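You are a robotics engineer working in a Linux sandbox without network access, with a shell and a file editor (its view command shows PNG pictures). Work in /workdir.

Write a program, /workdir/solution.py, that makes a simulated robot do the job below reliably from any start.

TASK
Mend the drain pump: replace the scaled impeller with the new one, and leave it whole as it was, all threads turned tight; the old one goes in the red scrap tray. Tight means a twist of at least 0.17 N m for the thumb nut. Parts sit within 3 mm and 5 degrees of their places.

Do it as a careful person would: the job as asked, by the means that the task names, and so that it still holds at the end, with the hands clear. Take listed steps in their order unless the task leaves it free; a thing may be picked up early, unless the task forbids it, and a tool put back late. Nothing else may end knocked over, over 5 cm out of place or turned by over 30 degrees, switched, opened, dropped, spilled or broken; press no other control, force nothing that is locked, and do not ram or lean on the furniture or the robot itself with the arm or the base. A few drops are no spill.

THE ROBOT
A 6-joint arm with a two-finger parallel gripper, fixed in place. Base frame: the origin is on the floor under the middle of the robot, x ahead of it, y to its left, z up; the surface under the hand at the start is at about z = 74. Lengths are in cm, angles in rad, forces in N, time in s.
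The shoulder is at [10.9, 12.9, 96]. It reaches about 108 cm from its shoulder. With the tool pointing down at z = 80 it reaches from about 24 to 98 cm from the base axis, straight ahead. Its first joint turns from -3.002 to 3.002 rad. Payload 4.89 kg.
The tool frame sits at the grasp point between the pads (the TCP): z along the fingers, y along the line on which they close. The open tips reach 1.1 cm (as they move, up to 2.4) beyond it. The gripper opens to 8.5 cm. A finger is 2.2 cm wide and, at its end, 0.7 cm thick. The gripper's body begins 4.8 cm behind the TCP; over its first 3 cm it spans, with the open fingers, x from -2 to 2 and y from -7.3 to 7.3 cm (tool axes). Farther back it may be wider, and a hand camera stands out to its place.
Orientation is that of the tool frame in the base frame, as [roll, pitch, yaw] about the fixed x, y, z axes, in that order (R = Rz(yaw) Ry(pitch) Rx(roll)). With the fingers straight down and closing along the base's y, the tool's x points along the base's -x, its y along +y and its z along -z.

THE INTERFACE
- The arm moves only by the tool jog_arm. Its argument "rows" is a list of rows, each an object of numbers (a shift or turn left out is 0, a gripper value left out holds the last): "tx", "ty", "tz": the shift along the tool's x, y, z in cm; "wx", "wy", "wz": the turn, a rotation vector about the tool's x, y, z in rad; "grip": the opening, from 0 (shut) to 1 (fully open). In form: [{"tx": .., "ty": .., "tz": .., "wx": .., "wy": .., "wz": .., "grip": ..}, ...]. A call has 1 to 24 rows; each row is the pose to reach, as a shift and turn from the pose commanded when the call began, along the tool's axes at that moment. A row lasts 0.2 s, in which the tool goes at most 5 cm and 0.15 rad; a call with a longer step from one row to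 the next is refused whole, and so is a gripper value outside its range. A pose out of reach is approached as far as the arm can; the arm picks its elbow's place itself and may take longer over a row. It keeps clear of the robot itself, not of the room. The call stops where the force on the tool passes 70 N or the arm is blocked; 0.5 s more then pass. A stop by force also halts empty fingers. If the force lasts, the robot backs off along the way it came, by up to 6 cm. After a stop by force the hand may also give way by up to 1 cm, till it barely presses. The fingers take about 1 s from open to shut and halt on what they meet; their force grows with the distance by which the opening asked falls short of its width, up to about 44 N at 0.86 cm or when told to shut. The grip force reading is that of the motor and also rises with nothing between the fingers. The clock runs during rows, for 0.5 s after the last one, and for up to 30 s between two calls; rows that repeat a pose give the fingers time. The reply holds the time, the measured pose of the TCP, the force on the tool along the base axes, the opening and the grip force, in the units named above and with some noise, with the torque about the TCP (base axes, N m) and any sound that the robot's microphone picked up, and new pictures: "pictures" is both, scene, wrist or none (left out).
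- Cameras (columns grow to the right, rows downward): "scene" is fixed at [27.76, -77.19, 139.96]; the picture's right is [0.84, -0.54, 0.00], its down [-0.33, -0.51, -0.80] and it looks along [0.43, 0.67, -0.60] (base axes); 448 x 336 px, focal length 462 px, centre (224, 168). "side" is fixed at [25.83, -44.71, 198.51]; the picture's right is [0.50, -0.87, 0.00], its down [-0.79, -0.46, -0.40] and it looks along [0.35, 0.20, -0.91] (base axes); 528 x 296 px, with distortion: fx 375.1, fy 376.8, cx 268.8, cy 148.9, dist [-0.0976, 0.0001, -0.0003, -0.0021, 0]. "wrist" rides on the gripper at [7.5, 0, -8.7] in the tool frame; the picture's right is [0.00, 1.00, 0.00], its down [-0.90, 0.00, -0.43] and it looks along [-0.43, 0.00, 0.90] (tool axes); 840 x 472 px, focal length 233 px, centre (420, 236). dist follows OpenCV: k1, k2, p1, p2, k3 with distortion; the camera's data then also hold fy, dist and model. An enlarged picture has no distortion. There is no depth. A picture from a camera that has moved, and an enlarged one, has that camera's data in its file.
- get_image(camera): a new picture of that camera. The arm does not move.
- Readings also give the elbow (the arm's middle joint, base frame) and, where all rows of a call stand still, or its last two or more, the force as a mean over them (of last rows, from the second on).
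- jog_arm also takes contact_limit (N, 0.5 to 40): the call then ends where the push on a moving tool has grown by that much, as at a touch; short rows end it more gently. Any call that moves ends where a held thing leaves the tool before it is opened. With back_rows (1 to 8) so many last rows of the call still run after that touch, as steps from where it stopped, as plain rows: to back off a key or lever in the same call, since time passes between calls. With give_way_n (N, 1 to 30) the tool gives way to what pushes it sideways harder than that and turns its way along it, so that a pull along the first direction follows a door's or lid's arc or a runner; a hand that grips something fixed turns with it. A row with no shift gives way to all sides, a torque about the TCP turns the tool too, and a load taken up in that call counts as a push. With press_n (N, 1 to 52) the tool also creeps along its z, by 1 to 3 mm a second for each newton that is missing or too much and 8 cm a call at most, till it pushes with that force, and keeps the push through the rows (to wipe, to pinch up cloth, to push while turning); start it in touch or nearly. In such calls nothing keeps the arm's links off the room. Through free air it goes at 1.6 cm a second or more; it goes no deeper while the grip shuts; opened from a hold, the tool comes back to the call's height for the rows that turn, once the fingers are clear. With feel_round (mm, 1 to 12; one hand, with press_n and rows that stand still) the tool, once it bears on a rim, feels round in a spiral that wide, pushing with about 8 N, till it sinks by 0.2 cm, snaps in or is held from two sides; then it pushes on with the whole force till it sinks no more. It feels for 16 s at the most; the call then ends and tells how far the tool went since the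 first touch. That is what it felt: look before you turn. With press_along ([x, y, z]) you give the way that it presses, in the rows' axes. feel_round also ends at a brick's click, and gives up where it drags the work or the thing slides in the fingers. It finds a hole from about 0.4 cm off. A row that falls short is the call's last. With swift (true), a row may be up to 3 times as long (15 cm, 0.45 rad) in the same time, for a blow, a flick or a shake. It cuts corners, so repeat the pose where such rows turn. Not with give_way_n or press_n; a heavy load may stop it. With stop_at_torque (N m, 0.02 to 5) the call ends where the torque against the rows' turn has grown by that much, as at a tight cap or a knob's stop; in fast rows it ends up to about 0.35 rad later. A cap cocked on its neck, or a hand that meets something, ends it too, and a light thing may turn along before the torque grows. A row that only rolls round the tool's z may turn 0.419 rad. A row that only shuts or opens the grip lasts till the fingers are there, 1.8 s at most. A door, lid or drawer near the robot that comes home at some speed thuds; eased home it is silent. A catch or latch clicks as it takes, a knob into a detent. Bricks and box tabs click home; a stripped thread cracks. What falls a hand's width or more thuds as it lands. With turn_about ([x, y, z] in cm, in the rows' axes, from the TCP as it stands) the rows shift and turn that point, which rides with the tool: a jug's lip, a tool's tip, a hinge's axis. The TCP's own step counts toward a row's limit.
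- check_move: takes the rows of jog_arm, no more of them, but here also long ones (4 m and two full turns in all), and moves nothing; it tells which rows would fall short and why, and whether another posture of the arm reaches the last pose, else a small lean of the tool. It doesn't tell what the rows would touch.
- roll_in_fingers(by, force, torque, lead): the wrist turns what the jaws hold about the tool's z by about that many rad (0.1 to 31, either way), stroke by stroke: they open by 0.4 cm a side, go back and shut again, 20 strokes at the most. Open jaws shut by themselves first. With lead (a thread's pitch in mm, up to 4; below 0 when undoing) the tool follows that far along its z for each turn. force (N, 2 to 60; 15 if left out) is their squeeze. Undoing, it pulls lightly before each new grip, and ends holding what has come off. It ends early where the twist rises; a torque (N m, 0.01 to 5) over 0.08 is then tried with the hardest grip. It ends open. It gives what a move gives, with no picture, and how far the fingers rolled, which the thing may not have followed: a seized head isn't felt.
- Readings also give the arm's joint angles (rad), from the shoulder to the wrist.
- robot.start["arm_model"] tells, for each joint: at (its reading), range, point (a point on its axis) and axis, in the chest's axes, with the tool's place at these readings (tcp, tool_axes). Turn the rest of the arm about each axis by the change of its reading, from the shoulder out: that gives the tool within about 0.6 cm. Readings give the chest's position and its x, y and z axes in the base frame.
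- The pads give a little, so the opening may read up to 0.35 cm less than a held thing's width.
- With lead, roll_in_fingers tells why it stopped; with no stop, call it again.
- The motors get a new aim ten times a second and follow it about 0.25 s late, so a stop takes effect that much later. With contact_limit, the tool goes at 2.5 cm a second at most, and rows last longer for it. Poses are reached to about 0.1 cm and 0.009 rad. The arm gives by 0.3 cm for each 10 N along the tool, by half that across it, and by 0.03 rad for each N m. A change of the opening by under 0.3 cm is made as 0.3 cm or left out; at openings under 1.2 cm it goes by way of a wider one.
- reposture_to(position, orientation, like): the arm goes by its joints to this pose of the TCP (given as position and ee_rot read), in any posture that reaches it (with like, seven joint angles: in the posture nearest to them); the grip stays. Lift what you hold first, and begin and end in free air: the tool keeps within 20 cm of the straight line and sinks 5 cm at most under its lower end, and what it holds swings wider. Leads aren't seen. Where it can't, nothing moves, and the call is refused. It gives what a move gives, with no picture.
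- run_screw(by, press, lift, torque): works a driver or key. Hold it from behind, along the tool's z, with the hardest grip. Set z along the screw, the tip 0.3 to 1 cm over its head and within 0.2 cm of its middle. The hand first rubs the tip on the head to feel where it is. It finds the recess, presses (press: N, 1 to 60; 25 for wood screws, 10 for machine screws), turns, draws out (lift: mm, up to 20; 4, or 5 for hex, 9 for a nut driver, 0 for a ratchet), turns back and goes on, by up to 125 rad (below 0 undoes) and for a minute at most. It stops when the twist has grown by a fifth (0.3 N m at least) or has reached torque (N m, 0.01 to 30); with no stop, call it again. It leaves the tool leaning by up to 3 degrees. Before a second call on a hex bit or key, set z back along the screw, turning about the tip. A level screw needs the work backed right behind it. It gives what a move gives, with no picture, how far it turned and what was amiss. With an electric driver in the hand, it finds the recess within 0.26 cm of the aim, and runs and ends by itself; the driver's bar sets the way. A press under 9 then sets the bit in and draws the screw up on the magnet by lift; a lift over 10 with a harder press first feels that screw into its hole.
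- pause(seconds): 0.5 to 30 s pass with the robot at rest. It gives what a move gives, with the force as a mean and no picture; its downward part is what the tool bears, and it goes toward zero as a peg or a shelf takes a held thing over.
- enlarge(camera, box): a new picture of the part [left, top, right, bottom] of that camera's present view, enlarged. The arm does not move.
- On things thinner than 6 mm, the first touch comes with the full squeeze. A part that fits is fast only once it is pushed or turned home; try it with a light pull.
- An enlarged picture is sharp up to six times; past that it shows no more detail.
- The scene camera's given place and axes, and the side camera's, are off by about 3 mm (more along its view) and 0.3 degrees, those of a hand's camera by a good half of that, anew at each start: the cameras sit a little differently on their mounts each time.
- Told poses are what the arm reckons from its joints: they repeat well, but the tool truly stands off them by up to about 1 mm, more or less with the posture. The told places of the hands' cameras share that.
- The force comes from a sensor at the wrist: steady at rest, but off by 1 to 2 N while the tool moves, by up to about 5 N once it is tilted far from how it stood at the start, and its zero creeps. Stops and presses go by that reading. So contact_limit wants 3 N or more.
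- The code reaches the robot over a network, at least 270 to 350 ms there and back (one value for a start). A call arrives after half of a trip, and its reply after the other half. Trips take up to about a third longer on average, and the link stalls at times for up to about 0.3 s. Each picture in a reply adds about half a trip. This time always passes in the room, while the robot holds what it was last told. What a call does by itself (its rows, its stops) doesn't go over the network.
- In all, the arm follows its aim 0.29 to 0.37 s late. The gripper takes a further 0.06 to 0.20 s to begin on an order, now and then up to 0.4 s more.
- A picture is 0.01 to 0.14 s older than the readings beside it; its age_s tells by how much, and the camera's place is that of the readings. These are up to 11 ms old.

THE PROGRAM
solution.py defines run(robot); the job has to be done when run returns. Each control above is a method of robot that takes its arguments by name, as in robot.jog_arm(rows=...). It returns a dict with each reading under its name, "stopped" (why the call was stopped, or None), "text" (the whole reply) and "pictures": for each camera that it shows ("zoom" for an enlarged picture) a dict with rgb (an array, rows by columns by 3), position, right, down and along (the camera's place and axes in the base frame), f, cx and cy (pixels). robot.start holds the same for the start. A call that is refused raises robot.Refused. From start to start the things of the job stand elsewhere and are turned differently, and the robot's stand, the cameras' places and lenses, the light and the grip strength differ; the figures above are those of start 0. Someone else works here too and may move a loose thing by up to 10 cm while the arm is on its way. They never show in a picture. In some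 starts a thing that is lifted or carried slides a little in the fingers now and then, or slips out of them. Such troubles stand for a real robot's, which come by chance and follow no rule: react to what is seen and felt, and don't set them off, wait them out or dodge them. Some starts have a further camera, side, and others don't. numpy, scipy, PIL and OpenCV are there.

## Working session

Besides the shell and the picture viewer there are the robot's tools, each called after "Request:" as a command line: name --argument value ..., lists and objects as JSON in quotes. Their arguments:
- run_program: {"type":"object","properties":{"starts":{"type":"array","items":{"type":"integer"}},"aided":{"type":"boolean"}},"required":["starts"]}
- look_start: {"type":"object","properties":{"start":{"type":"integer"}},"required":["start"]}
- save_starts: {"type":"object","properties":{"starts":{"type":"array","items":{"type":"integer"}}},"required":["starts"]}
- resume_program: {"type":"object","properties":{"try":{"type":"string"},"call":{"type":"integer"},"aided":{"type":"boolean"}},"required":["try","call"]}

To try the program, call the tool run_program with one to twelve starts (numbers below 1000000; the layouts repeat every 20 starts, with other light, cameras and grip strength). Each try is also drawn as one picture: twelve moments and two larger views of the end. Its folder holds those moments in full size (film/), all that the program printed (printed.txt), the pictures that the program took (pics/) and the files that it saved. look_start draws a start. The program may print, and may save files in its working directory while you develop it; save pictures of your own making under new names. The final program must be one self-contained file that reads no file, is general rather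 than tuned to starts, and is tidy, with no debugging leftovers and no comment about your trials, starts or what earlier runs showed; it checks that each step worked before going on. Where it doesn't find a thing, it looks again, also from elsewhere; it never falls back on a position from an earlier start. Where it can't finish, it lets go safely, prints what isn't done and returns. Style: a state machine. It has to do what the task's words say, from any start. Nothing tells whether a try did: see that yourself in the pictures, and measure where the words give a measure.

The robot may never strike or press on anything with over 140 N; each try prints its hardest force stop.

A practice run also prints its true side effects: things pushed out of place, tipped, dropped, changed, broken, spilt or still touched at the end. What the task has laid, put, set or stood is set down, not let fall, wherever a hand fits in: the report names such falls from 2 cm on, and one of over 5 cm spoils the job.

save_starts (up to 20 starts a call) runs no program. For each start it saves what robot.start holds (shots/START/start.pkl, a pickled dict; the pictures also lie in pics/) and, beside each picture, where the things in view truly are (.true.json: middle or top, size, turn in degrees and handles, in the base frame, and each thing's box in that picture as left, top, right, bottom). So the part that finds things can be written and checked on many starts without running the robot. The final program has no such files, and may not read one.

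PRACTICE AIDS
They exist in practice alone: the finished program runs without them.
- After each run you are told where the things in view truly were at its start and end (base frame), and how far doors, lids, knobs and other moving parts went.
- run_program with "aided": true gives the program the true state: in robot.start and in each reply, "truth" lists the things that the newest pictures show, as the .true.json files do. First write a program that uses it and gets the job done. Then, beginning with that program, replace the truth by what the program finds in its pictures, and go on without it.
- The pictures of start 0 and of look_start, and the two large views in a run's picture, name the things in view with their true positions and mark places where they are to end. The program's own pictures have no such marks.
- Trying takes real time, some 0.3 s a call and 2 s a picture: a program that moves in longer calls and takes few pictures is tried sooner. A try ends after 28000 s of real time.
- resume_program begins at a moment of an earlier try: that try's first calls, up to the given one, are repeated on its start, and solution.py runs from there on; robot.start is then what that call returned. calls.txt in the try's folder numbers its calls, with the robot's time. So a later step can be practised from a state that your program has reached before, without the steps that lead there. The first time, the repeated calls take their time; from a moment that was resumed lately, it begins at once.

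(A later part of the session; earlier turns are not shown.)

```bash
cd /workdir && ls && ls dev dev/src* && wc -l dev/src/* 2>/dev/null; cat dev/build.sh; cat dev/show.sh
```

```text
__pycache__
dev
pics
runs
shots
solution.py
src
start0
dev:
base.py
build.sh
collect1.py
collect2.py
drop1.py
drop2.py
lib.py
mont.py
mount0.npy
mount1.npy
mount11.npy
mount2.npy
mount3.npy
mount5.npy
mount6.npy
ov.py
poses.json
shim.py
show.sh
spec.py
src_v1
src_v2

dev/src_v1:
a_head.py
b_hand.py
c_eye.py
d_fit.py
d_shapes.py
d_sweep.py
e_calib.py
f_plan.py
g_job.py

dev/src_v2:
a_head.py
b_hand.py
c_eye.py
d_fit.py
d_shapes.py
d_sweep.py
e_calib.py
e_pose.py
f_plan.py
g_job.py
#!/bin/sh
cd /workdir; cat src/a_head.py src/b_hand.py src/c_eye.py src/d_fit.py src/d_sweep.py src/d_shapes.py src/[e-j]_*.py "$@" > solution.py; python3 -m py_compile solution.py && wc -l solution.py
#!/bin/sh
# show.sh RUN [pattern]
for d in /workdir/runs/$1*; do echo "== $d"; grep -E "${2:-^ *[0-9.]+ [=>X!]}" $d/log.txt | cut -c1-${W:-200}; done
```

```bash
cd /workdir && wc -l src/* && cat src/a_head.py src/b_hand.py src/c_eye.py
```

```text
   80 src/a_head.py
  151 src/b_hand.py
  127 src/c_eye.py
   61 src/d_fit.py
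   81 src/d_shapes.py
   35 src/d_sweep.py
   25 src/e_calib.py
   44 src/e_pose.py
   32 src/f_plan.py
   93 src/g_parts.py
  234 src/h_watch.py
  212 src/i_handle.py
  186 src/j_job.py
 1361 total
"""Replaces the drain pump's impeller.  Lengths are in cm, angles in rad, forces in N."""
import contextlib
import functools
import math

import cv2
import numpy as np
from scipy.optimize import least_squares
from scipy.spatial import cKDTree
from scipy.spatial.transform import Rotation

UP = np.array([0.0, 0.0, 1.0])
BENCH = 74.0


# ---------------------------------------------------------------------------- geometry

def wrap(angle, period=2 * math.pi):
    return (angle + period / 2) % period - period / 2


def turn(vector):
    return Rotation.from_rotvec(vector).as_matrix()


def frame(position=(0, 0, 0), axes=None):
    pose = np.eye(4)
    pose[:3, 3] = position
    if axes is not None:
        pose[:3, :3] = axes
    return pose


def upright(x, y, z, yaw=0.0):
    return frame((x, y, z), turn(UP * yaw))


def downward(x, y, z, yaw=0.0):
    """A tool pose with the fingers straight down; the camera is behind as seen along yaw."""
    return upright(x, y, z, yaw) @ np.diag([-1.0, 1.0, -1.0, 1.0])


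def raised(pose, by):
    return frame(UP * by) @ pose


def apply(pose, points):
    return np.asarray(points, float) @ pose[:3, :3].T + pose[:3, 3]


def yaw_of(pose):
    """The heading of a thing or of the tool, taken from its level y axis."""
    return math.atan2(-pose[0, 1], pose[1, 1])


def tilt_of(pose):
    """How far the z axis is from straight up."""
    return math.acos(max(-1.0, min(1.0, pose[2, 2])))


def lean_of(tool):
    """How far the fingers are from pointing straight down."""
    return math.pi - tilt_of(tool)


def gap(a, b):
    """The distance of two points as seen from above."""
    return math.hypot(a[0] - b[0], a[1] - b[1])


def angle_of(pose):
    return Rotation.from_matrix(pose[:3, :3]).as_rotvec()


def nudge(step):
    """The pose change for a shift and a rotation vector, given as six numbers."""
    return frame(step[:3], turn(step[3:]))


inverse = np.linalg.inv


# ---------------------------------------------------------------------------- the hand

class Hand:
    """Moves the arm to poses in the base frame, and keeps track of the pose commanded."""

    GIVE = np.array([0.015, 0.015, 0.03])   # cm for each N, along the tool's axes
    WRIST = (24.2, 10.0)                    # the wrist's first joint: behind the TCP, and inward from there
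    FULL_OPENING = 8.5

    def __init__(self, robot):
        self.robot = robot
        self.reply = robot.start
        self.aim = self.pose
        self.zero = np.array(self.reply['contact_force'], float)
        chest = frame(self.reply['chest position'], np.array(self.reply['chest axes'], float).T)
        self.shoulder = apply(chest, self.reply['arm_model']['point'][0])

    @property
    def pose(self):
        return frame(self.reply['position'], Rotation.from_euler('xyz', self.reply['ee_rot']).as_matrix())

    @property
    def position(self):
        return np.array(self.reply['position'], float)

    @property
    def force(self):
        return np.array(self.reply.get('mean force') or self.reply['contact_force'], float) - self.zero

    @property
    def opening(self):
        return self.reply['opening']

    @property
    def wrist(self):
        return self.reply['joint angles'][-1]

    @staticmethod
    def rows(steps):
        return [dict(zip(('tx', 'ty', 'tz', 'wx', 'wy', 'wz'), map(float, step))) for step in steps]

    def step_to(self, pose):
        step = inverse(self.aim) @ pose
        return np.r_[step[:3, 3], angle_of(step)]

    def jog(self, steps, grips=None, **options):
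        """One call: each step is a shift and a turn in the tool's axes. Tells why it was stopped."""
        rows = self.rows(steps)
        for row, width in zip(rows, grips or ()):
            if width is not None:
                row['grip'] = min(1.0, width / self.FULL_OPENING)
        self.reply = self.robot.jog_arm(rows=rows, **options)
        self.aim = self.aim @ nudge(np.asarray(steps[-1], float))
        stopped = self.reply['stopped'] or ('out of reach' if 'out of reach' in self.reply['text'] else None)
        if stopped or 'press_n' in options or np.linalg.norm(self.aim[:3, 3] - self.position) > 1.0:
            self.resync()
        return stopped

    def resync(self):
        """Takes the pose commanded from the pose measured and from what presses on the tool."""
        self.aim = self.pose
        if 'is now the measured one' not in self.reply['text']:
            self.aim = self.aim @ frame(-self.GIVE * (self.force @ self.aim[:3, :3]))

    def follow(self, poses, width=None, **options):
        while poses:
            steps = []
            for pose in poses[:24]:
                if steps and np.linalg.norm(self.step_to(pose)[3:]) > 2.9:
                    break
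                steps.append(self.step_to(pose))
            poses = poses[len(steps):]
            stopped = self.jog(steps, [width] * len(steps), **options)
            if stopped:
                return stopped
        return None

    def wrist_at(self, goal):
        """The wrist's angle at goal, between -pi and pi."""
        bearings = [math.atan2(*(pose[:3, 3] - self.shoulder)[1::-1]) for pose in (self.aim, goal)]
        return wrap(self.wrist + bearings[1] - bearings[0] + yaw_of(self.aim) - yaw_of(goal))

    def line(self, start, goal, stride):
        """Poses on the straight way to goal; the tool turns the way round that the wrist allows."""
        swing = wrap(yaw_of(goal) - yaw_of(start))
        if abs(swing) > 0.05:
            swing += 2 * math.pi * round((self.wrist - swing - self.wrist_at(goal)) / (2 * math.pi))
        lean = angle_of(inverse(frame(axes=turn(UP * swing)) @ start) @ goal)
        shift = goal[:3, 3] - start[:3, 3]
        count = max(1, math.ceil(np.linalg.norm(shift) / stride),
                    math.ceil((abs(swing) + np.linalg.norm(lean)) / 0.14))
        return [frame(start[:3, 3] + s * shift, turn(UP * s * swing) @ start[:3, :3] @ turn(s * lean))
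                for s in np.arange(1, count + 1) / count]

    def reaches(self, goal, height):
        """Whether the arm can come down to goal from this height, with its wrist well over the bench."""
        back, outward = -goal[:3, 2], (goal[:3, 3] - self.shoulder)[:2]
        inward = -back[:2] @ outward / np.linalg.norm(outward)
        if goal[2, 3] + self.WRIST[0] * back[2] - self.WRIST[1] * inward / math.hypot(inward, back[2]) < BENCH + 11:
            return False
        way = self.line(self.aim, raised(goal, max(0.0, height - goal[2, 3])), 4.0)[::-4][::-1] + [goal]
        return 'short' not in self.robot.check_move(rows=self.rows(map(self.step_to, way)))['text']

    def move(self, goal, stride=4.0, width=None, **options):
        """Goes to goal in a straight line, by stride cm a row."""
        return self.follow(self.line(self.aim, goal, stride), width, **options)

    def hop(self, goal, height, stride=4.0, width=None):
        """Goes to goal by way of this height at least: straight up, across and straight down."""
        height = max(height, goal[2, 3])
        start = raised(self.aim, max(0.0, height - self.aim[2, 3]))
        end = raised(goal, height - goal[2, 3])
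        if height > self.aim[2, 3] + 0.3:
            stopped = self.follow(self.line(self.aim, start, stride))
            if stopped:
                return stopped
        poses = self.line(self.aim, end, stride)
        if height > goal[2, 3]:
            poses += [end] + self.line(end, goal, min(stride, 2.5))
        return self.follow(poses, width)

    def settle(self, goal, width=None, tolerance=0.03):
        """Goes to goal in free air, and trims the aim till the measured pose is there."""
        for _ in range(4):
            stopped = self.move(goal, width=width)
            if stopped:
                return stopped
            off = inverse(self.aim) @ self.pose
            self.aim = self.aim @ nudge(0.6 * np.r_[off[:3, 3], angle_of(off)])
            if gap(self.position, goal[:3, 3]) < tolerance and np.linalg.norm(angle_of(off)) < 0.005:
                break
        return None

    def roll(self, angle, width=None, advance=0.0, rate=0.41, **options):
        """Sets the opening, if one is given, then advances along the tool's z and rolls about it."""
        count = max(1, math.ceil(abs(angle) / rate))
        steps = [np.zeros(6)] if width is not None else []
        if advance:
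            steps.append((0, 0, advance, 0, 0, 0))
        steps += [(0, 0, advance, 0, 0, angle * (i + 1) / count) for i in range(count)]
        return self.jog(steps, [width], **options)

    def grip(self, width):
        return self.jog([np.zeros(6)], [width])

    def feel(self):
        """The force on the tool, as a mean at rest."""
        self.jog([np.zeros(6)] * 3)
        return self.force


# ---------------------------------------------------------------------------- shapes

class Shape:
    """A thing as its sharp edges and as the solids that may hide them, in its own frame.

    rings are (z, radius) round the z axis; lines are pairs of points; drums are cylinders
    (radius, bottom, top) on the z axis, whose outlines count as edges too; blocks are pairs of
    corners; limbs are further shapes, each with its pose.
    """

    def __init__(self, rings=(), lines=(), drums=(), blocks=(), limbs=()):
        self.rings, self.lines, self.drums, self.blocks = rings, lines, drums, blocks
        self.limbs = [(shape, pose, inverse(pose)) for shape, pose in limbs if pose is not None]

    def skin(self, spacing=0.35):
        """Points all over the solids' surfaces."""
        def box(low, high):
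            ticks = [np.linspace(a, b, 2 + int((b - a) / spacing)) for a, b in zip(low, high)]
            grid = np.stack(np.meshgrid(*ticks), -1).reshape(-1, 3)
            return grid[((grid == low) | (grid == high)).any(1)]

        points = [box(low, high) for low, high in self.blocks]
        for radius, bottom, top in self.drums:
            grid = box((-radius, -radius, bottom), (radius, radius, top))
            grid[:, :2] *= radius / np.maximum(radius, np.hypot(grid[:, :1], grid[:, 1:2]))
            points.append(grid)
        return np.vstack(points + [apply(pose, shape.skin(spacing)) for shape, pose, _ in self.limbs])

    def hides(self, points, eye):
        """Which points lie behind one of the solids as seen from eye."""
        rays = (eye - points) / np.linalg.norm(eye - points, axis=1, keepdims=True) + 1e-9
        hidden = np.zeros(len(points), bool)
        for low, high in self.blocks:
            ends = (np.add([low, high], [[0.01], [-0.01]])[:, None] - points) / rays
            hidden |= ends.max(0).min(1) > np.maximum(ends.min(0).max(1), 0.1)
        for radius, bottom, top in self.drums:
            ends = (np.array([[bottom + 0.01], [top - 0.01]]) - points[:, 2]) / rays[:, 2]
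            square = (rays[:, :2] ** 2).sum(1)
            nearest = -(points[:, :2] * rays[:, :2]).sum(1) / square
            chord = np.sqrt(np.maximum(0, nearest ** 2 + ((radius - 0.02) ** 2 - (points[:, :2] ** 2).sum(1)) / square))
            hidden |= np.minimum(ends.max(0), nearest + chord) > np.maximum(ends.min(0), nearest - chord).clip(0.1)
        for shape, _, into in self.limbs:
            hidden |= shape.hides(apply(into, points), apply(into, eye))
        return hidden

    def outline(self, eye, spacing):
        """Points on all edges, hidden or not, and the edges' directions there."""
        points, directions, lines = [np.zeros((0, 3))], [np.zeros((0, 3))], list(self.lines)
        for z, radius in self.rings:
            angles = np.linspace(0, 2 * math.pi, round(6.3 * math.sqrt(radius) / spacing), endpoint=False)
            points.append(np.c_[radius * np.cos(angles), radius * np.sin(angles), z + 0 * angles])
            directions.append(np.c_[-np.sin(angles), np.cos(angles), 0 * angles])
        for radius, bottom, top in self.drums:
            if gap(eye, (0, 0)) > 1.2 * radius and top - bottom > 0.5:
                for side in (-1, 1):
                    angle = math.atan2(eye[1], eye[0]) + side * math.acos(radius / gap(eye, (0, 0)))
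                    lines.append([(radius * math.cos(angle), radius * math.sin(angle), z) for z in (bottom, top)])
        for start, end in np.array(lines, float).reshape(-1, 2, 3):
            along, view = end - start, (start - eye) / np.linalg.norm(start - eye)
            count = round(math.sqrt(max(0.0, along @ along - (along @ view) ** 2)) / spacing)
            points.append(start + along * ((np.arange(count) + 0.5) / max(count, 1))[:, None])
            directions.append(np.tile(along / np.linalg.norm(along), (count, 1)))
        for shape, pose, into in self.limbs:
            more, ways = shape.outline(apply(into, eye), spacing)
            points.append(apply(pose, more))
            directions.append(ways @ into[:3, :3])
        return np.vstack(points), np.vstack(directions)

    def edges(self, eye, spacing=0.12):
        """Points on the edges that eye sees, and the edges' directions there."""
        points, directions = self.outline(eye, spacing)
        seen = ~self.hides(points, eye)
        return points[seen], directions[seen]


# ---------------------------------------------------------------------------- pictures

def tones(rgb, blur):
    """Brightness and two opposed colours, on a log scale so that the exposure drops out."""
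    red, green, blue = np.log(cv2.GaussianBlur(rgb, (0, 0), blur) + 20).transpose(2, 0, 1)
    return np.dstack([(red + green + blue) / 3, red - green, (red + green) / 2 - blue])


def sample(image, pixels, outside=None):
    """The image at these pixels; beyond its border, the value outside or else the nearest one."""
    pixels = np.clip(pixels, -9, 9999).astype(np.float32)
    border = cv2.BORDER_REPLICATE if outside is None else cv2.BORDER_CONSTANT
    return cv2.remap(image, pixels, None, cv2.INTER_LINEAR, None, border, outside or 0)


class Picture:
    """A picture with its camera; mount corrects the camera's told pose, and screen stands in its way."""

    def __init__(self, data, mount=np.eye(4), screen=Shape()):
        self.rgb, self.screen = np.asarray(data['rgb'], np.float32), screen
        axes = np.array([data['right'], data['down'], data['along']], float).T
        self.told = frame(data['position'], Rotation.from_matrix(axes).as_matrix())
        self.pose = self.told @ mount
        self.focal, self.centre = data['f'], np.array([data['cx'], data['cy']], float)
        self.size = np.array(self.rgb.shape[1::-1])
        self.fine = tones(self.rgb, 1.0)
        self.grain = 0.002 + 2.0 * np.median(np.linalg.norm(np.diff(self.fine[::3], axis=1), axis=2))

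    @property
    def eye(self):
        return self.pose[:3, 3]

    def project(self, points):
        local = (np.asarray(points, float) - self.eye) @ self.pose[:3, :3]
        return self.centre - 0.5 + self.focal * local[..., :2] / np.maximum(local[..., 2:], 1e-3)

    def at_height(self, pixels, z):
        flat = (np.asarray(pixels) + 0.5 - self.centre) / self.focal
        rays = flat @ self.pose[:3, :2].T + self.pose[:3, 2]
        return self.eye + rays * (z - self.eye[2]) / np.minimum(rays[..., 2:], -1e-3)

    def shows(self, points, margin=2):
        pixels = self.project(points)
        return np.all((pixels >= margin) & (pixels < self.size - 1 - margin), axis=-1)

    def trace(self, points, directions):
        """Where points on edges are in the picture, and the unit normals of the edges there."""
        pixels = self.project(points)
        normals = (self.project(points + 0.01 * directions) - pixels) @ [[0, -1], [1, 0]]
        return pixels, normals / (np.linalg.norm(normals, axis=1, keepdims=True) + 1e-12)
```

```bash
cd /workdir && cat src/d_fit.py src/d_sweep.py src/d_shapes.py src/e_calib.py src/e_pose.py
```

```text
def edge_candidates(picture, pixels, normals, reach, count=5):
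    """The strongest edges across each pixel within reach: their offsets, and weights from 0 to 1."""
    offsets = np.arange(-reach, reach + 1.0)
    across = pixels[:, None] + normals[:, None] * offsets[:, None]
    along = (normals @ [[0, 1], [-1, 0]])[:, None]
    bands = np.array([sample(picture.fine, across + along * side) for side in (-2, 0, 2)])
    steep = np.linalg.norm(np.gradient(bands.mean(0), axis=1), axis=2)
    strength = np.maximum(steep - 0.2 * np.linalg.norm(bands[2] - bands[0], axis=2), 0)
    before, here, after = steep[:, :-2], steep[:, 1:-1], steep[:, 2:]
    peaks = strength[:, 1:-1] * ((here > before) & (here >= after))
    places = offsets[1:-1] + 0.5 * (before - after) / np.minimum(before - 2 * here + after, -1e-9)
    best = np.argsort(-peaks, axis=1)[:, :count]
    peaks = np.take_along_axis(peaks, best, 1)
    return np.take_along_axis(places, best, 1), peaks ** 2 / (peaks ** 2 + picture.grain ** 2)


def fit(pictures, shape, pose, spread, about=np.eye(4)):
    """Shifts and turns pose, by about spread at most, till the shape's edges lie on the pictures'.

    spread is taken along and round the axes of about, a frame that rides with the shape. Gives the
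    pose, and the share of edges found.
    """
    def changed(step):
        return pose @ about @ nudge(step) @ inverse(about)

    def evidence(picture, narrowing):
        points, directions = shape.edges(apply(inverse(pose), picture.eye))
        keep = picture.shows(apply(pose, points)) & ~picture.screen.hides(apply(pose, points), picture.eye)
        if keep.sum() < max(20, 0.35 * len(keep)):
            return None
        points = points[keep]
        pixels, normals = picture.trace(apply(pose, points), directions[keep] @ pose[:3, :3].T)
        slopes = np.array([((picture.project(apply(changed(step), points)) - pixels) * normals).sum(1)
                           for step in np.diag(1e-3 * spread)]).T / 1e-3
        reach = int(min(narrowing * np.abs(slopes).sum(1).max() + 5, 90))
        return slopes, *edge_candidates(picture, pixels, normals, reach), [reach]

    def support(steps, width):
        return weights * np.exp(-0.5 * (((steps @ slopes.T)[..., None] - places) / width) ** 2)

    spread, quality = np.asarray(spread, float), 0.0
    scatter = np.random.default_rng(0).uniform(-1, 1, (600, 6))
    scatter[0] = 0
    for narrowing in (1.0, 0.25):
        seen = [found for found in (evidence(picture, narrowing) for picture in pictures) if found]
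        if 2 * len(seen) <= len(pictures):
            return pose, 0.0
        slopes, places, weights, reaches = map(np.concatenate, zip(*seen))
        widest = max(1.2, reaches.max() / 12)
        steps = narrowing * scatter
        steps = steps[np.argsort(-support(steps, widest).max(2).sum(1))[:6]]
        for width in np.geomspace(widest, 1.2, 6).repeat(2):
            backing = support(steps, width)
            pull, target = backing.max(2), places[np.arange(len(places)), backing.argmax(2)]
            normal = np.einsum('sn,ni,nj->sij', pull, slopes, slopes) + 8 * width ** 2 * np.eye(6)
            steps = np.linalg.solve(normal, ((pull * target) @ slopes)[..., None])[..., 0]
        found = support(steps, 1.5).max(2).mean(1)
        pose, quality = changed(steps[found.argmax()] * spread), found.max()
    return pose, quality


def bearing_field(picture, point, coarseness):
    """At each pixel the normal of the edge there, as a doubled angle, of length 0 to 1."""
    scale = coarseness * picture.focal / np.linalg.norm(point - picture.eye)
    image = tones(picture.rgb, max(0.6, 0.05 * scale))
    dx, dy = (cv2.Sobel(image, cv2.CV_32F, *order) / 8 for order in ((1, 0), (0, 1)))
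    tensor = np.dstack([(dx * dx - dy * dy).sum(2), 2 * (dx * dy).sum(2), (dx * dx + dy * dy).sum(2)])
    tensor = cv2.GaussianBlur(tensor, (0, 0), max(0.6, 0.07 * scale))
    return tensor[..., :2] / (tensor[..., 2:] + 3 * np.median(tensor[..., 2]) + 1e-6)


def lattice(half, step, tall=0.0):
    """Shifts that fill a square, or a box that reaches tall up and down."""
    level, upward = (np.arange(-round(size / step), round(size / step) + 1) * step for size in (half, tall))
    return np.stack(np.meshgrid(level, level, upward), -1).reshape(-1, 3)


def sweep(pictures, shape, poses, shifts, coarseness=1.0):
    """Tries each pose at all these shifts. Gives (score, pose) for each at its best, best first."""
    fields = [bearing_field(picture, poses[0][:3, 3], coarseness) for picture in pictures]
    found = []
    for pose in poses:
        scores = np.zeros(len(shifts))
        for picture, field in zip(pictures, fields):
            points, directions = shape.edges(apply(inverse(pose), picture.eye), spacing=0.3)
            points = apply(pose, points)
            _, normals = picture.trace(points, directions @ pose[:3, :3].T)
            doubled = np.c_[normals[:, 0] ** 2 - normals[:, 1] ** 2, 2 * normals.prod(1)].astype(np.float32)
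            x, y, z = (np.add.outer(*both, dtype=np.float32) for both in
                       zip((shifts @ picture.pose[:3, :3]).T, apply(inverse(picture.pose), points).T))
            pixels = np.dstack([x / z, y / z]) * np.float32(picture.focal) + np.float32(picture.centre - 0.5)
            scores += sample(field, pixels, outside=0).reshape(len(shifts), -1) @ doubled.ravel() / len(points)
        found.append((scores.max() / len(pictures), frame(shifts[scores.argmax()]) @ pose))
    return sorted(found, key=lambda item: -item[0])


# ---------------------------------------------------------------------------- the things

SEAT = BENCH + 6.0          # where the housing stands on the pump
STUD_Y = 5.2                # the studs are on the pump's y axis; its spout points along -x
SIDES = (-1, 1)


def centred(x, y, bottom, top):
    """A block of these half sizes round the z axis."""
    return (-x, -y, bottom), (x, y, top)


def pair(shape, y, z=0.0):
    """Limbs for a shape on both sides, the second one turned round."""
    return [(shape, upright(0, y, z)), (shape, upright(0, -y, z, math.pi))]


NUT = Shape(rings=[(4.4, 1.1), (0.05, 0.75), (1.1, 0.75), (0, 0.25), (3.0, 1.1)],
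            drums=[(0.75, 0.05, 1.1), (0.55, 1.5, 3.1), (1.25, 3.15, 4.15), (1.1, 4.15, 4.4)])
HOUSING_BODY = Shape(rings=[(6.1, 1.14), (6.1, 1.44), (3.24, 3.3), (0.1, 3.5), (0, 3.0)],
                     drums=[(3.5, 0.1, 2.85), (3.25, 2.85, 3.2), (1.46, 3.3, 6.1)])
EAR = Shape(rings=[(0.58, 0.29), (0.58, 0.89), (0, 0.29), (0, 0.89)], drums=[(0.88, 0.02, 0.5)],
            lines=[((s * 0.76, -1.5, z), (s * 0.76, -0.6, z)) for s in SIDES for z in (0, 0.56)],
            blocks=[((-0.74, -1.8, 0), (0.74, 0, 0.55))])
SPOUT = Shape(rings=[(5.9, 0.9), (5.9, 0.7)], drums=[(0.98, 3.5, 5.85)])
HOUSING = Shape(limbs=[(HOUSING_BODY, frame()), (SPOUT, frame((0, 0, 1.6), turn((0, -math.pi / 2, 0))))]
                + pair(EAR, STUD_Y))
ROTOR = Shape(rings=[(0.15, 2.22), (2.28, 0.71), (0, 0.33), (0, 0.68)], drums=[(0.72, 0.2, 2.28), (2.0, 0.02, 0.14)])
VANE = Shape(lines=[((0.9, s * 0.1, 1.28), (2.15, s * 0.1, 1.28)) for s in SIDES] + [((2.2, 0, 0.2), (2.2, 0, 1.28))],
             blocks=[((0, -0.1, 0.02), (2.18, 0.1, 1.28))])
IMPELLER = Shape(limbs=[(ROTOR, frame())] + [(VANE, upright(0, 0, 0, n * math.pi / 2)) for n in range(4)])
CLOSED_PUMP = Shape(limbs=[(HOUSING, frame())] + pair(NUT, STUD_Y, 0.6))
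PUMP_BODY = Shape(drums=[(3.4, -1.3, 0), (0.3, 0, 1.9)], limbs=pair(Shape(drums=[(0.25, 0, 1.6)]), STUD_Y),
                  blocks=[centred(6.3, 8, -6, -4.8), centred(2.8, 3.1, -4.8, -1.2), centred(1.7, 4.2, -4.8, -1.3),
                          ((2.6, -2.4, -4.8), (4.9, 2.4, -1.5)), centred(0.9, 6.1, -0.6, 0)])
TRAY = Shape(blocks=[centred(5, 4.25, -0.4, 0), ((4.7, -4.25, 0), (5, 4.25, 2.6)), ((-5, -4.25, 0), (-4.7, 4.25, 2.6))],
             limbs=pair(Shape(blocks=[centred(5, 0.15, 0, 2.6)]), 4.1))


def fingertips(opening):
    """How far the fingers reach beyond the TCP at this opening."""
    return 2.4 - 1.3 * (opening / 8.5) ** 3


def fingers(opening):
    """The two fingers with their links at this opening, in the tool's frame."""
    tip = fingertips(opening)
    finger = Shape(blocks=[((-1.15, -0.05, -5), (1.15, 0.8, tip)), ((-1.15, 0, -5), (1.15, 1.3, tip - 1.2)),
                           ((-2, 0.3, -8), (2, 2.5, tip - 3.5))])
    return Shape(blocks=[centred(2, 7.3, -8, -4.5)], limbs=pair(finger, opening / 2))


@functools.cache
def gripper(opening):
    """The whole gripper with its camera and the end of the arm, and points all over it."""
    shape = Shape(drums=[(4.5, -20, -8)], blocks=[((4, -2.3, -12), (9.7, 2.3, -7.6))], limbs=[(fingers(opening), frame())])
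    return shape, shape.skin(0.8)


class Relief:
    """The height of the things on the bench over each spot, each thing widened by a margin."""

    CELL, CELLS = 0.25, 480

    def __init__(self, points, middle, margin):
        self.corner = middle[:2] - self.CELL * self.CELLS / 2
        heights = np.full((self.CELLS, self.CELLS), BENCH, np.float32)
        np.maximum.at(heights, self.cells(points), points[:, 2])
        size = 2 * round(margin / self.CELL) + 1
        self.heights = cv2.dilate(cv2.morphologyEx(heights, cv2.MORPH_CLOSE, np.ones((3, 3))),
                                  cv2.getStructuringElement(cv2.MORPH_ELLIPSE, (size, size)))

    def cells(self, points):
        index = np.clip(((points[..., :2] - self.corner) / self.CELL).astype(int), 0, self.CELLS - 1)
        return index[..., 0], index[..., 1]

    def clearance(self, points):
        """By how much these points could sink before one of them touches."""
        return (points[..., 2] - self.heights[self.cells(points)]).min(-1)


def calibrate(pictures, pump):
    """From views of the closed pump all round: the camera's error on its mount, and the pump's pose."""
    marks = np.array([(0, -STUD_Y, 5.0), (0, STUD_Y, 5.0), (0, 0, 6.1)])
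    seen = []
    for picture in pictures:
        pose, quality = fit([picture], CLOSED_PUMP, pump, (0.6, 0.6, 0.4, 0, 0, 0.06))
        if quality > 0.3:
            seen.append((picture, apply(inverse(picture.pose) @ pose, marks)))
    if len(seen) < len(pictures) - 1:
        return None

    def misses(values):
        mount, pose = nudge(values[:6]), pump @ upright(*values[6:8], 0, values[8])
        result = [0.03 * values[:6] / np.repeat([0.25, 0.004], 3)]
        for picture, found in seen:
            local = apply(inverse(picture.told @ mount) @ pose, marks)
            result.append((local[:, :2] * found[:, 2:] / local[:, 2:] - found[:, :2]).ravel())
        return np.concatenate(result)

    solved = least_squares(misses, np.zeros(9), loss='soft_l1', f_scale=0.03, x_scale='jac')
    if np.median(np.abs(solved.fun)) > 0.05:
        return None
    return nudge(solved.x[:6]), pump @ upright(*solved.x[6:8], 0, solved.x[8])


def find_pose(pictures, part, point, spread=2.2):
    """The pose of a part that lies anyhow with its middle near point, and the share of edges found."""
    middle, count = frame((0, 0, part.height / 2)), 300
    poses = [frame(point, turn(UP * 2.39996 * n) @ turn((0, tilt, 0))) @ inverse(middle)
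             for n, tilt in enumerate(np.arccos(np.linspace(1, -1, count)))]
    shifts = part.size * lattice(spread, 0.22, 2.0)
    shifts = shifts[point[2] + shifts[:, 2] > BENCH + 0.8 * part.size]
    guesses = []
    for _, pose in sweep(pictures, part.core, poses, shifts, coarseness=1.3 * part.size):
        if len(guesses) < 6 and all(pose[:3, 2] @ other[:3, 2] < 0.92 for other in guesses):
            guesses.append(pose)
    found = []
    for pose in guesses:
        pose = fit(pictures, part.core, pose, (0.3, 0.3, 0.3, 0.12, 0.12, 0), middle)[0]
        pose = sweep(pictures, part.shape, part.turns(pose), lattice(0.1, 0.1, 0.1))[0][1]
        found.append(fit(pictures, part.shape, pose, (0.15, 0.15, 0.15, 0.06, 0.06, 0.1), middle))
    return max(found, key=lambda item: item[1])


def changed_places(before, after, points, size):
    """Those of the points where a thing of this size has come or gone between two sets of like views."""
    votes, pixels, blurs = [], [], []
    for old, new in zip(before, after):
        bench = new.at_height(np.dstack(np.meshgrid(*map(np.arange, new.size))), BENCH + 1)
        change = new.fine - sample(old.fine, old.project(bench))
        change = np.linalg.norm((change - np.median(change, axis=(0, 1))) * (1, 2.5, 2.5), axis=2)
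        change = cv2.morphologyEx(np.float32(change / 0.4).clip(0, 1), cv2.MORPH_OPEN, np.ones((5, 5)))
        blurs.append(size * new.focal / (new.eye[2] - BENCH))
        pixels.append(new.project(points))
        near, far = (cv2.GaussianBlur(change, (0, 0), blurs[-1] * scale) for scale in (1, 3))
        seen = new.shows(points) & ~new.screen.hides(points.reshape(-1, 3), new.eye).reshape(points.shape[:2])
        votes.append(np.where(seen, sample(near - far, pixels[-1]).clip(0.02), 0.1))
    places = []
    while len(places) < 5:
        total = np.prod(votes, axis=0) ** (1 / len(votes)) * (1 - 0.02 * (points[..., 2] - BENCH))
        best = np.unravel_index(total.argmax(), total.shape)
        if total[best] < 0.11:
            break
        places.append(points[best])
        for vote, where, blur in zip(votes, pixels, blurs):
            vote[np.linalg.norm(where - where[best], axis=2) < 3 * blur] = 0.05
    return places
```

```bash
cd /workdir && cat src/f_plan.py src/g_parts.py src/h_watch.py
```

```text
def plan_view(picture, centre, half, step=0.25):
    """The picture laid flat on a level grid about the pose centre: its tones, and the grid's points."""
    ticks = np.arange(-half, half, step)
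    points = apply(centre, np.dstack([*np.meshgrid(ticks, ticks), np.zeros((len(ticks),) * 2)]))
    return tones(sample(picture.rgb, picture.project(points), outside=0), 0.7), points


def find_tray(picture, near, half):
    """The pose of the red tray's floor, or None."""
    view, points = plan_view(picture, upright(near[0], near[1], BENCH + 3), half)
    red = cv2.morphologyEx((view[..., 1] > 0.6).astype(np.uint8), cv2.MORPH_CLOSE, np.ones((5, 5)))
    best = None
    for outline in cv2.findContours(red, cv2.RETR_EXTERNAL, cv2.CHAIN_APPROX_NONE)[0]:
        middle, sides, degrees = cv2.minAreaRect(points[outline[:, 0, 1], outline[:, 0, 0], :2].astype(np.float32))
        misfit = abs(max(sides) - 10) + abs(min(sides) - 8.5)
        if min(sides) > 6 and max(sides) < 16 and (best is None or misfit < best[0]):
            best = misfit, upright(*middle, BENCH + 0.4, math.radians(degrees + 90 * (sides[1] > sides[0])))


def bare_bench(picture, centre, half):
    """Points of a grid on the bench, and how far each is from anything that isn't bare wood."""
    view, points = plan_view(picture, centre, half)
    middle = view[len(view) // 4:-len(view) // 4, len(view) // 4:-len(view) // 4]
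    wood = np.median(middle.reshape(-1, 3), axis=0)
    steep = np.linalg.norm(np.dstack(np.gradient(view, axis=(0, 1))), axis=2)
    other = (steep > 0.07) | (view[..., 2] < 0.4 * wood[2]) | (view[..., 1] > wood[1] + 0.3)
    bare = cv2.medianBlur((~other).astype(np.uint8), 3)
    bare[[0, -1]] = bare[:, [0, -1]] = 0
    return points, cv2.distanceTransform(bare, cv2.DIST_L2, 5) * 2 * half / len(view)


# ---------------------------------------------------------------------------- the loose parts

LEAN = 1.1      # how far the tool may lean from straight down
BACK = 5.0      # from how far the tool comes to a grip along its own axis


class Grip:
    """A way to hold a part.

    The fingers close along the y axis of pinch, a frame on the part. They are swung about that axis
    and reach bite beyond it. The plain grip, from straight over an upright part, has rank 0.
    """

    def __init__(self, skin, pinch, width, bite, swing, rank):
        self.skin, self.pinch, self.width, self.rank = skin, pinch, width, rank
        self.tool = pinch @ frame(axes=turn((0, swing, 0))) @ downward(0, 0, fingertips(width) - bite)

    def landing(self):
        """The attitude nearest to upright in which the part can be put down from this grip, or None."""
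        swing, axis = lean_of(self.tool), np.cross(UP, self.tool[:3, 2])
        hand = apply(self.tool, gripper(self.width)[1])
        for tilt in np.arange(max(0.0, swing - LEAN), swing + 0.1, 0.08):
            axes = turn(axis * tilt / max(np.linalg.norm(axis), 1e-9))
            if (hand @ axes[2]).min() > (self.skin @ axes[2]).min() + 0.2:
                return frame(axes=axes)
        return None

    def obstruction(self, pose, opening, points):
        """How many of the points the gripper would meet on its way to the part at this pose."""
        tool = pose @ self.tool
        points, ahead = apply(inverse(tool), points), 1e4 * UP
        wide, shut = gripper(opening)[0], gripper(self.width + 0.3)[0]
        return np.sum(wide.hides(points, ahead) | shut.hides(points, ahead)
                      | wide.hides(points + BACK * UP, -1e4 * tool[2, :3]))


class Part:
    """A loose part: how it looks, how it can be held, and where it was last seen.

    core is its round part; size is the scale of its features; period is the turn after which it
    looks the same; it rights itself from a tilt under steady. Each of pinches is a frame on an axis
    that the fingers close across, the width there, the bite, and the headings round that axis.
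    """

    def __init__(self, name, shape, core, size, period, steady, pinches):
        self.name, self.shape, self.core, self.size, self.period, self.steady = name, shape, core, size, period, steady
        self.skin = shape.skin()
        self.radius, self.height = np.hypot(*self.skin[:, :2].T).max(), self.skin[:, 2].max()
        self.grips = [Grip(self.skin, place @ upright(0, 0, 0, heading), width, bite, swing, 0.1 * n + (n > 0 or swing != 0))
                      for n, (place, width, bite, headings) in enumerate(pinches)
                      for heading in np.radians(headings) for swing in np.radians(np.arange(0, 360, 7.5))]
        self.plain = self.grips[0]
        self.pose, self.sure = None, False

    def middle(self, pose):
        return apply(pose, (0, 0, self.height / 2))

    def turns(self, pose):
        """The pose turned about the part's axis, in steps fine enough for one to match its edges."""
        return [pose @ upright(0, 0, 0, angle) for angle in np.arange(0, self.period or 0.1, 0.4 / self.radius)]

    def resting(self, place, attitude):
        """The pose in this attitude with the middle over place and the lowest point at its height."""
        pose = frame(axes=attitude[:3, :3])
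        return frame(place - (*self.middle(pose)[:2], apply(pose, self.skin)[:, 2].min())) @ pose

    def rights_from(self, grip):
        return grip.landing is not None and tilt_of(grip.landing) < self.steady


def thumb_nut():
    return Part('thumb nut', NUT, NUT, 0.85, 0, 0.05,
                [(frame((0, 0, 3.7)), 2.48, 0.42, range(0, 360, 30)),
                 (frame((0, 0, 0.6)), 1.5, 0.35, (0, 180)),
                 (frame((0, 0, 2.2), turn((math.pi / 2, 0, 0))), 4.4, 0.45, (0, 180))])


def housing():
    return Part('housing', HOUSING, HOUSING_BODY, 1.6, 2 * math.pi, 0.55,
                [(frame((0, 0, 5.0)), 3.0, 1.35, range(15, 360, 30)),
                 (frame((0, 0, 5.0)), 3.0, 0.7, range(15, 360, 30)),
                 (frame((0, 0, 1.7)), 7.0, 1.0, range(15, 360, 30)),
                 (frame((-4.9, 0, 1.6), turn((0, -math.pi / 2, 0))), 1.96, 0.7, range(0, 360, 30))])


def impeller(name):
    return Part(name, IMPELLER, ROTOR, 0.9, math.pi / 2, 0.7,
                [(frame((0, 0, 1.9)), 1.4, 0.4, range(0, 360, 30)),
                 (frame((0, 0, 0.1)), 4.44, 0.6, range(0, 360, 15)),
                 (frame((0, 0, 0.1)), 4.44, 0.35, range(0, 360, 15))])


# ---------------------------------------------------------------------------- keeping track of things

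class Setback(Exception):
    """A step didn't work; its state begins again with a fresh look."""


def check(stopped, *allowed):
    if stopped and not any(words in stopped for words in allowed):
        raise Setback(f'the move was stopped: {stopped}')


class Watcher:
    """Finds the pump, the tray and the parts with the wrist camera."""

    SEARCH_Z = BENCH + 36       # the TCP's heights: over the leaflets,
    SURVEY_Z = BENCH + 26       # for a view of the work place,
    PASS_Z = BENCH + 16         # and for the empty hand to pass over the pump
    LEAFLET_X = 8.0             # in the pump's frame, the leaflet's foot is no nearer than this
    RECOGNISED = 0.45           # the share of a thing's edges that has to be seen

    def __init__(self, robot):
        self.robot, self.hand = robot, Hand(robot)
        self.lens = Picture(self.ask_picture('wrist'))
        self.camera_on_tool = inverse(self.hand.pose) @ self.lens.told
        self.mount = np.eye(4)
        self.pump = self.tray = None
        self.survey = self.reference = ()
        self.vain_searches = 0
        self.nuts = {side: thumb_nut() for side in SIDES}
        self.housing, self.old, self.new = housing(), impeller('scaled impeller'), impeller('new impeller')
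        self.parts = [self.housing, *self.nuts.values(), self.old, self.new]

    def things(self, but=None):
        """Points all over the things that are known to be on the bench."""
        things = [(PUMP_BODY.skin(), self.pump), (TRAY.skin(), self.tray)]
        things += [(part.skin, part.pose) for part in self.parts if part is not but]
        return np.vstack([apply(pose, skin) for skin, pose in things if pose is not None])

    def fly(self, goal, width=None):
        """Takes the empty hand to goal: over the things, unless it is above or below goal already."""
        near = gap(goal[:3, 3], self.hand.position) < 1.5
        height = goal[2, 3] if near else max(self.PASS_Z, self.things()[:, 2].max() + 4)
        check(self.hand.hop(goal, height, width=width), 'out of reach')

    # ------------------------------------------------------------------ pictures

    def ask_picture(self, camera):
        return self.robot.get_image(camera=camera)['pictures'][camera]

    def screen(self):
        return Shape(limbs=[(fingers(self.hand.opening), self.hand.pose), (PUMP_BODY, self.pump), (TRAY, self.tray)])

    def picture(self):
        return Picture(self.ask_picture('wrist'), self.mount, self.screen())

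    def zoom(self, point, half):
        """An enlarged wrist picture that shows half cm round the point."""
        local = apply(inverse(self.hand.pose @ self.camera_on_tool), point)
        middle = np.clip(self.lens.centre + self.lens.focal * local[:2] / local[2], 10, self.lens.size - 10)
        reach = max(30.0, self.lens.focal * half / local[2])
        box = np.r_[np.maximum(middle - reach, 0), np.minimum(middle + reach, self.lens.size)]
        reply = self.robot.enlarge(camera='wrist', box=[int(side) for side in box])
        return Picture(reply['pictures']['zoom'], self.mount, self.screen())

    def circle(self, point, height, back, twist=0.0):
        """Takes the camera to the left of the point, in front of it and to its right, and yields at each."""
        x, y, _ = apply(inverse(self.pump), point)
        for heading in np.array([-1.4, 0, 1.4]) + twist:
            self.fly(self.pump @ upright(min(x, self.LEAFLET_X + 2), y, height - SEAT, heading) @ downward(-back, 0, 0),
                     Hand.FULL_OPENING)
            yield

    # ------------------------------------------------------------------ the pump and the tray

    def find_pump(self):
        guess = self.first_guess()
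        place = upright(guess[0], guess[1], 0, math.atan2(*(guess - self.hand.shoulder)[1::-1]))
        for x, y in ((-4, 0), (-16, 0), (-6, -18), (-6, 18), (-20, -25), (-20, 25)):
            check(self.hand.hop(place @ downward(x, y, self.SEARCH_Z), self.SEARCH_Z), 'out of reach')
            pictures = [self.picture()]
            tiles = [place @ frame(shift + (x, y, SEAT)) for shift in lattice(30, 10)]
            for _, body in sweep(pictures, HOUSING_BODY, tiles, lattice(5, 0.25))[:3]:
                score, pose = sweep(pictures, CLOSED_PUMP, self.housing.turns(body), lattice(0.4, 0.2))[0]
                if score > 0.4 and self.measure_pump(pose):
                    return
        raise Setback('it is not in sight')

    def first_guess(self):
        """Roughly where the work is: at the red tray, or else where the scene camera looks."""
        scene = Picture(self.ask_picture('scene'))
        middle = scene.at_height(scene.centre, BENCH)
        for picture in (scene, self.lens):
            tray = find_tray(picture, middle, 55)
            if tray is not None:
                return tray[:3, 3]
        return middle

    def measure_pump(self, pose):
        """Looks at the pump from all round, which also shows how the camera sits on the hand."""
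        check(self.hand.hop(pose @ downward(0, 0, self.SURVEY_Z - SEAT), self.SEARCH_Z), 'out of reach')
        pictures = [self.zoom(apply(pose, (0, 0, 3)), 8)]
        pose, quality = max((fit(pictures, CLOSED_PUMP, pose @ upright(0, 0, 0, yaw), (0.8, 0.8, 0.4, 0, 0, 0.1))
                             for yaw in (0, math.pi)), key=lambda found: found[1])
        if quality < self.RECOGNISED:
            return False
        pose = upright(*pose[:2, 3], SEAT, yaw_of(pose))
        check(self.hand.move(pose @ downward(0, 0, 11)))
        for wrist in (-2.35, -0.8, 0.8, 2.35):
            check(self.hand.roll(wrist - self.hand.wrist))
            pictures.append(self.zoom(apply(pose, (0, 0, 4)), 7.5))
        solved = calibrate(pictures, pose)
        if solved is None:
            return False
        self.mount, self.pump = solved
        for part, seat in ((self.housing, self.pump), (self.old, self.shaft_seat()),
                           *((nut, self.nut_seat(side)) for side, nut in self.nuts.items())):
            part.pose, part.sure = seat, True
        return True

    def nut_seat(self, side):
        return self.pump @ frame((0, side * STUD_Y, 0.6))

    def shaft_seat(self):
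        return raised(self.pump, 0.3)

    def locate_tray(self, pictures):
        """Finds the tray in the picture that was taken nearest to it."""
        found = [(picture, find_tray(picture, apply(self.pump, (0, 10, 0)), 35)) for picture in pictures]
        found = [(gap(picture.eye, tray[:3, 3]), tray) for picture, tray in found if tray is not None]
        if not found:
            raise Setback('the scrap tray is not in sight')
        self.tray = min(found, key=lambda item: item[0])[1]

    def in_tray(self, part):
        x, y, z = apply(inverse(self.tray), part.middle(part.pose))
        return abs(x) < 4.5 and abs(y) < 3.8 and z < 2.2

    # ------------------------------------------------------------------ the parts

    @staticmethod
    def is_at(part, seat):
        return part.pose is not None and gap(part.pose[:3, 3], seat[:3, 3]) < 1.0

    def take_stock(self):
        """Surveys the work place, and finds each part that isn't where it was."""
        last_touch = self.hand.position
        self.survey = [self.picture() for _ in self.circle(apply(self.pump, (-5, 1, 0)), self.SURVEY_Z, 6)]
        self.locate_tray(self.survey)
        for part in self.parts:
            if part.shape is IMPELLER and self.is_at(part, self.pump) and self.is_at(self.housing, self.pump):
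                continue
            if part.sure:
                score, pose = sweep(self.survey, part.shape, part.turns(part.pose), lattice(0.3, 0.1))[0]
                part.sure = score > 0.3
                if part.sure and part.period and not self.is_at(part, self.pump):
                    part.pose = pose
            if not part.sure:
                self.search(part, last_touch)
        self.reference = self.survey

    def clues(self, part, last_touch):
        """Points where the part may be: where things have changed, then where its like is seen."""
        grid = apply(self.pump @ frame((-8, 0, BENCH + 5.7 - SEAT)), lattice(30, 0.6, 4.8)).reshape(101, -1, 3)
        if part.pose is not None:
            points = changed_places(self.reference, self.survey, grid, part.size) if self.reference else []
            points = [point for point in points if np.linalg.norm(point - part.middle(part.pose)) > part.size]
            yield from sorted(points + [part.middle(part.pose)], key=lambda point: gap(point, last_touch))
        tiles = [self.pump @ frame(shift + (-5, 0, BENCH - SEAT)) for shift in lattice(20, 10)]
        for place in (None, (6, -12), (-8, -18), (-8, 18), (-20, 0), (6, 12)):
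            if place:
                self.fly(self.pump @ downward(*place, self.SURVEY_Z - SEAT), Hand.FULL_OPENING)
            pictures = [self.picture()] if place else self.survey
            for _, pose in sweep(pictures, part.core, tiles, lattice(5, 0.2))[:2]:
                score, pose = sweep(pictures, part.shape, part.turns(pose), lattice(0.2, 0.1))[0]
                if score > 0.3:
                    yield part.middle(pose)

    def search(self, part, last_touch):
        """Looks closely at each clue, from three sides, till the part is recognised."""
        twins = [other.middle(other.pose) for other in self.parts
                 if other is not part and other.shape is part.shape and other.sure]
        twist, spread = ((0, 2.2), (0.3, 3.3), (-0.3, 4.4))[self.vain_searches % 3]
        self.vain_searches += 1
        for point in self.clues(part, last_touch):
            if any(np.linalg.norm(point - twin) < 1.5 for twin in twins):
                continue
            height = max(self.PASS_Z, point[2] + part.radius + 7)
            pictures = [self.zoom(point, part.radius + 2 + spread) for _ in self.circle(point, height, 4, twist)]
            pose, quality = find_pose(pictures, part, point, spread)
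            if quality > self.RECOGNISED + 0.05 and all(np.linalg.norm(part.middle(pose) - twin) > 1 for twin in twins):
                tilt = tilt_of(pose)
                if tilt < 0.06:
                    pose = upright(*pose[:2, 3], BENCH if pose[2, 3] < BENCH + 0.25 else pose[2, 3], yaw_of(pose))
                elif not part.period:
                    pose = upright(*pose[:3, 3], math.atan2(pose[1, 2], pose[0, 2])) @ frame(axes=turn((0, tilt, 0)))
                part.pose, part.sure, self.vain_searches = pose, True, 0
                return
        raise Setback(f'the {part.name} is not in sight')

    def recognise(self, part):
        """Makes sure in a close picture that the part is where it should be, and refines its pose."""
        middle = part.middle(part.pose)
        pose, quality = fit([self.zoom(middle, part.radius + 2)], part.shape, part.pose,
                            (0.5, 0.5, 0, 0, 0, 0.15), inverse(part.pose) @ frame(middle))
        part.sure = quality > self.RECOGNISED
        if not part.sure:
            raise Setback(f'the {part.name} is not where it was')
        part.pose = pose

    def height_on(self, part, seat, most):
        """How far over its seat the part stands, or None if it isn't there."""
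        pose = raised(seat, most / 2)
        self.fly(downward(*apply(pose, part.plain.tool[:3, 3] + 4.5 * UP), yaw_of(self.pump)), part.plain.width + 2.5)
        pose, quality = fit([self.zoom(part.middle(pose), part.radius + 2)], part.shape, pose,
                            (0.03, 0.03, most / 2 + 0.1, 0, 0, 0.1))
        part.sure = quality > self.RECOGNISED
        if not part.sure:
            return None
        part.pose = pose
        return pose[2, 3] - seat[2, 3]

    def free_place(self, part, wish, room=4.5):
        """A bare point on the bench in front of the pump, near wish in the pump's frame."""
        points, bare = bare_bench(self.survey[1], self.pump @ upright(-12, 0, BENCH - SEAT), 20)
        spare = cKDTree(self.things(but=part)[:, :2]).query(points[..., :2])[0]
        local = apply(inverse(self.pump), points)
        cost = np.hypot(local[..., 0] - wish[0], local[..., 1] - wish[1])
        cost += 3 * np.maximum(0, part.radius + 1 - bare)
        cost[(spare < max(room, part.radius + 1.5)) | (local[..., 0] > -10)] = np.inf
        if np.isinf(cost.min()):
            raise Setback('there is no bare place on the bench')
        return points[np.unravel_index(cost.argmin(), cost.shape)]
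```

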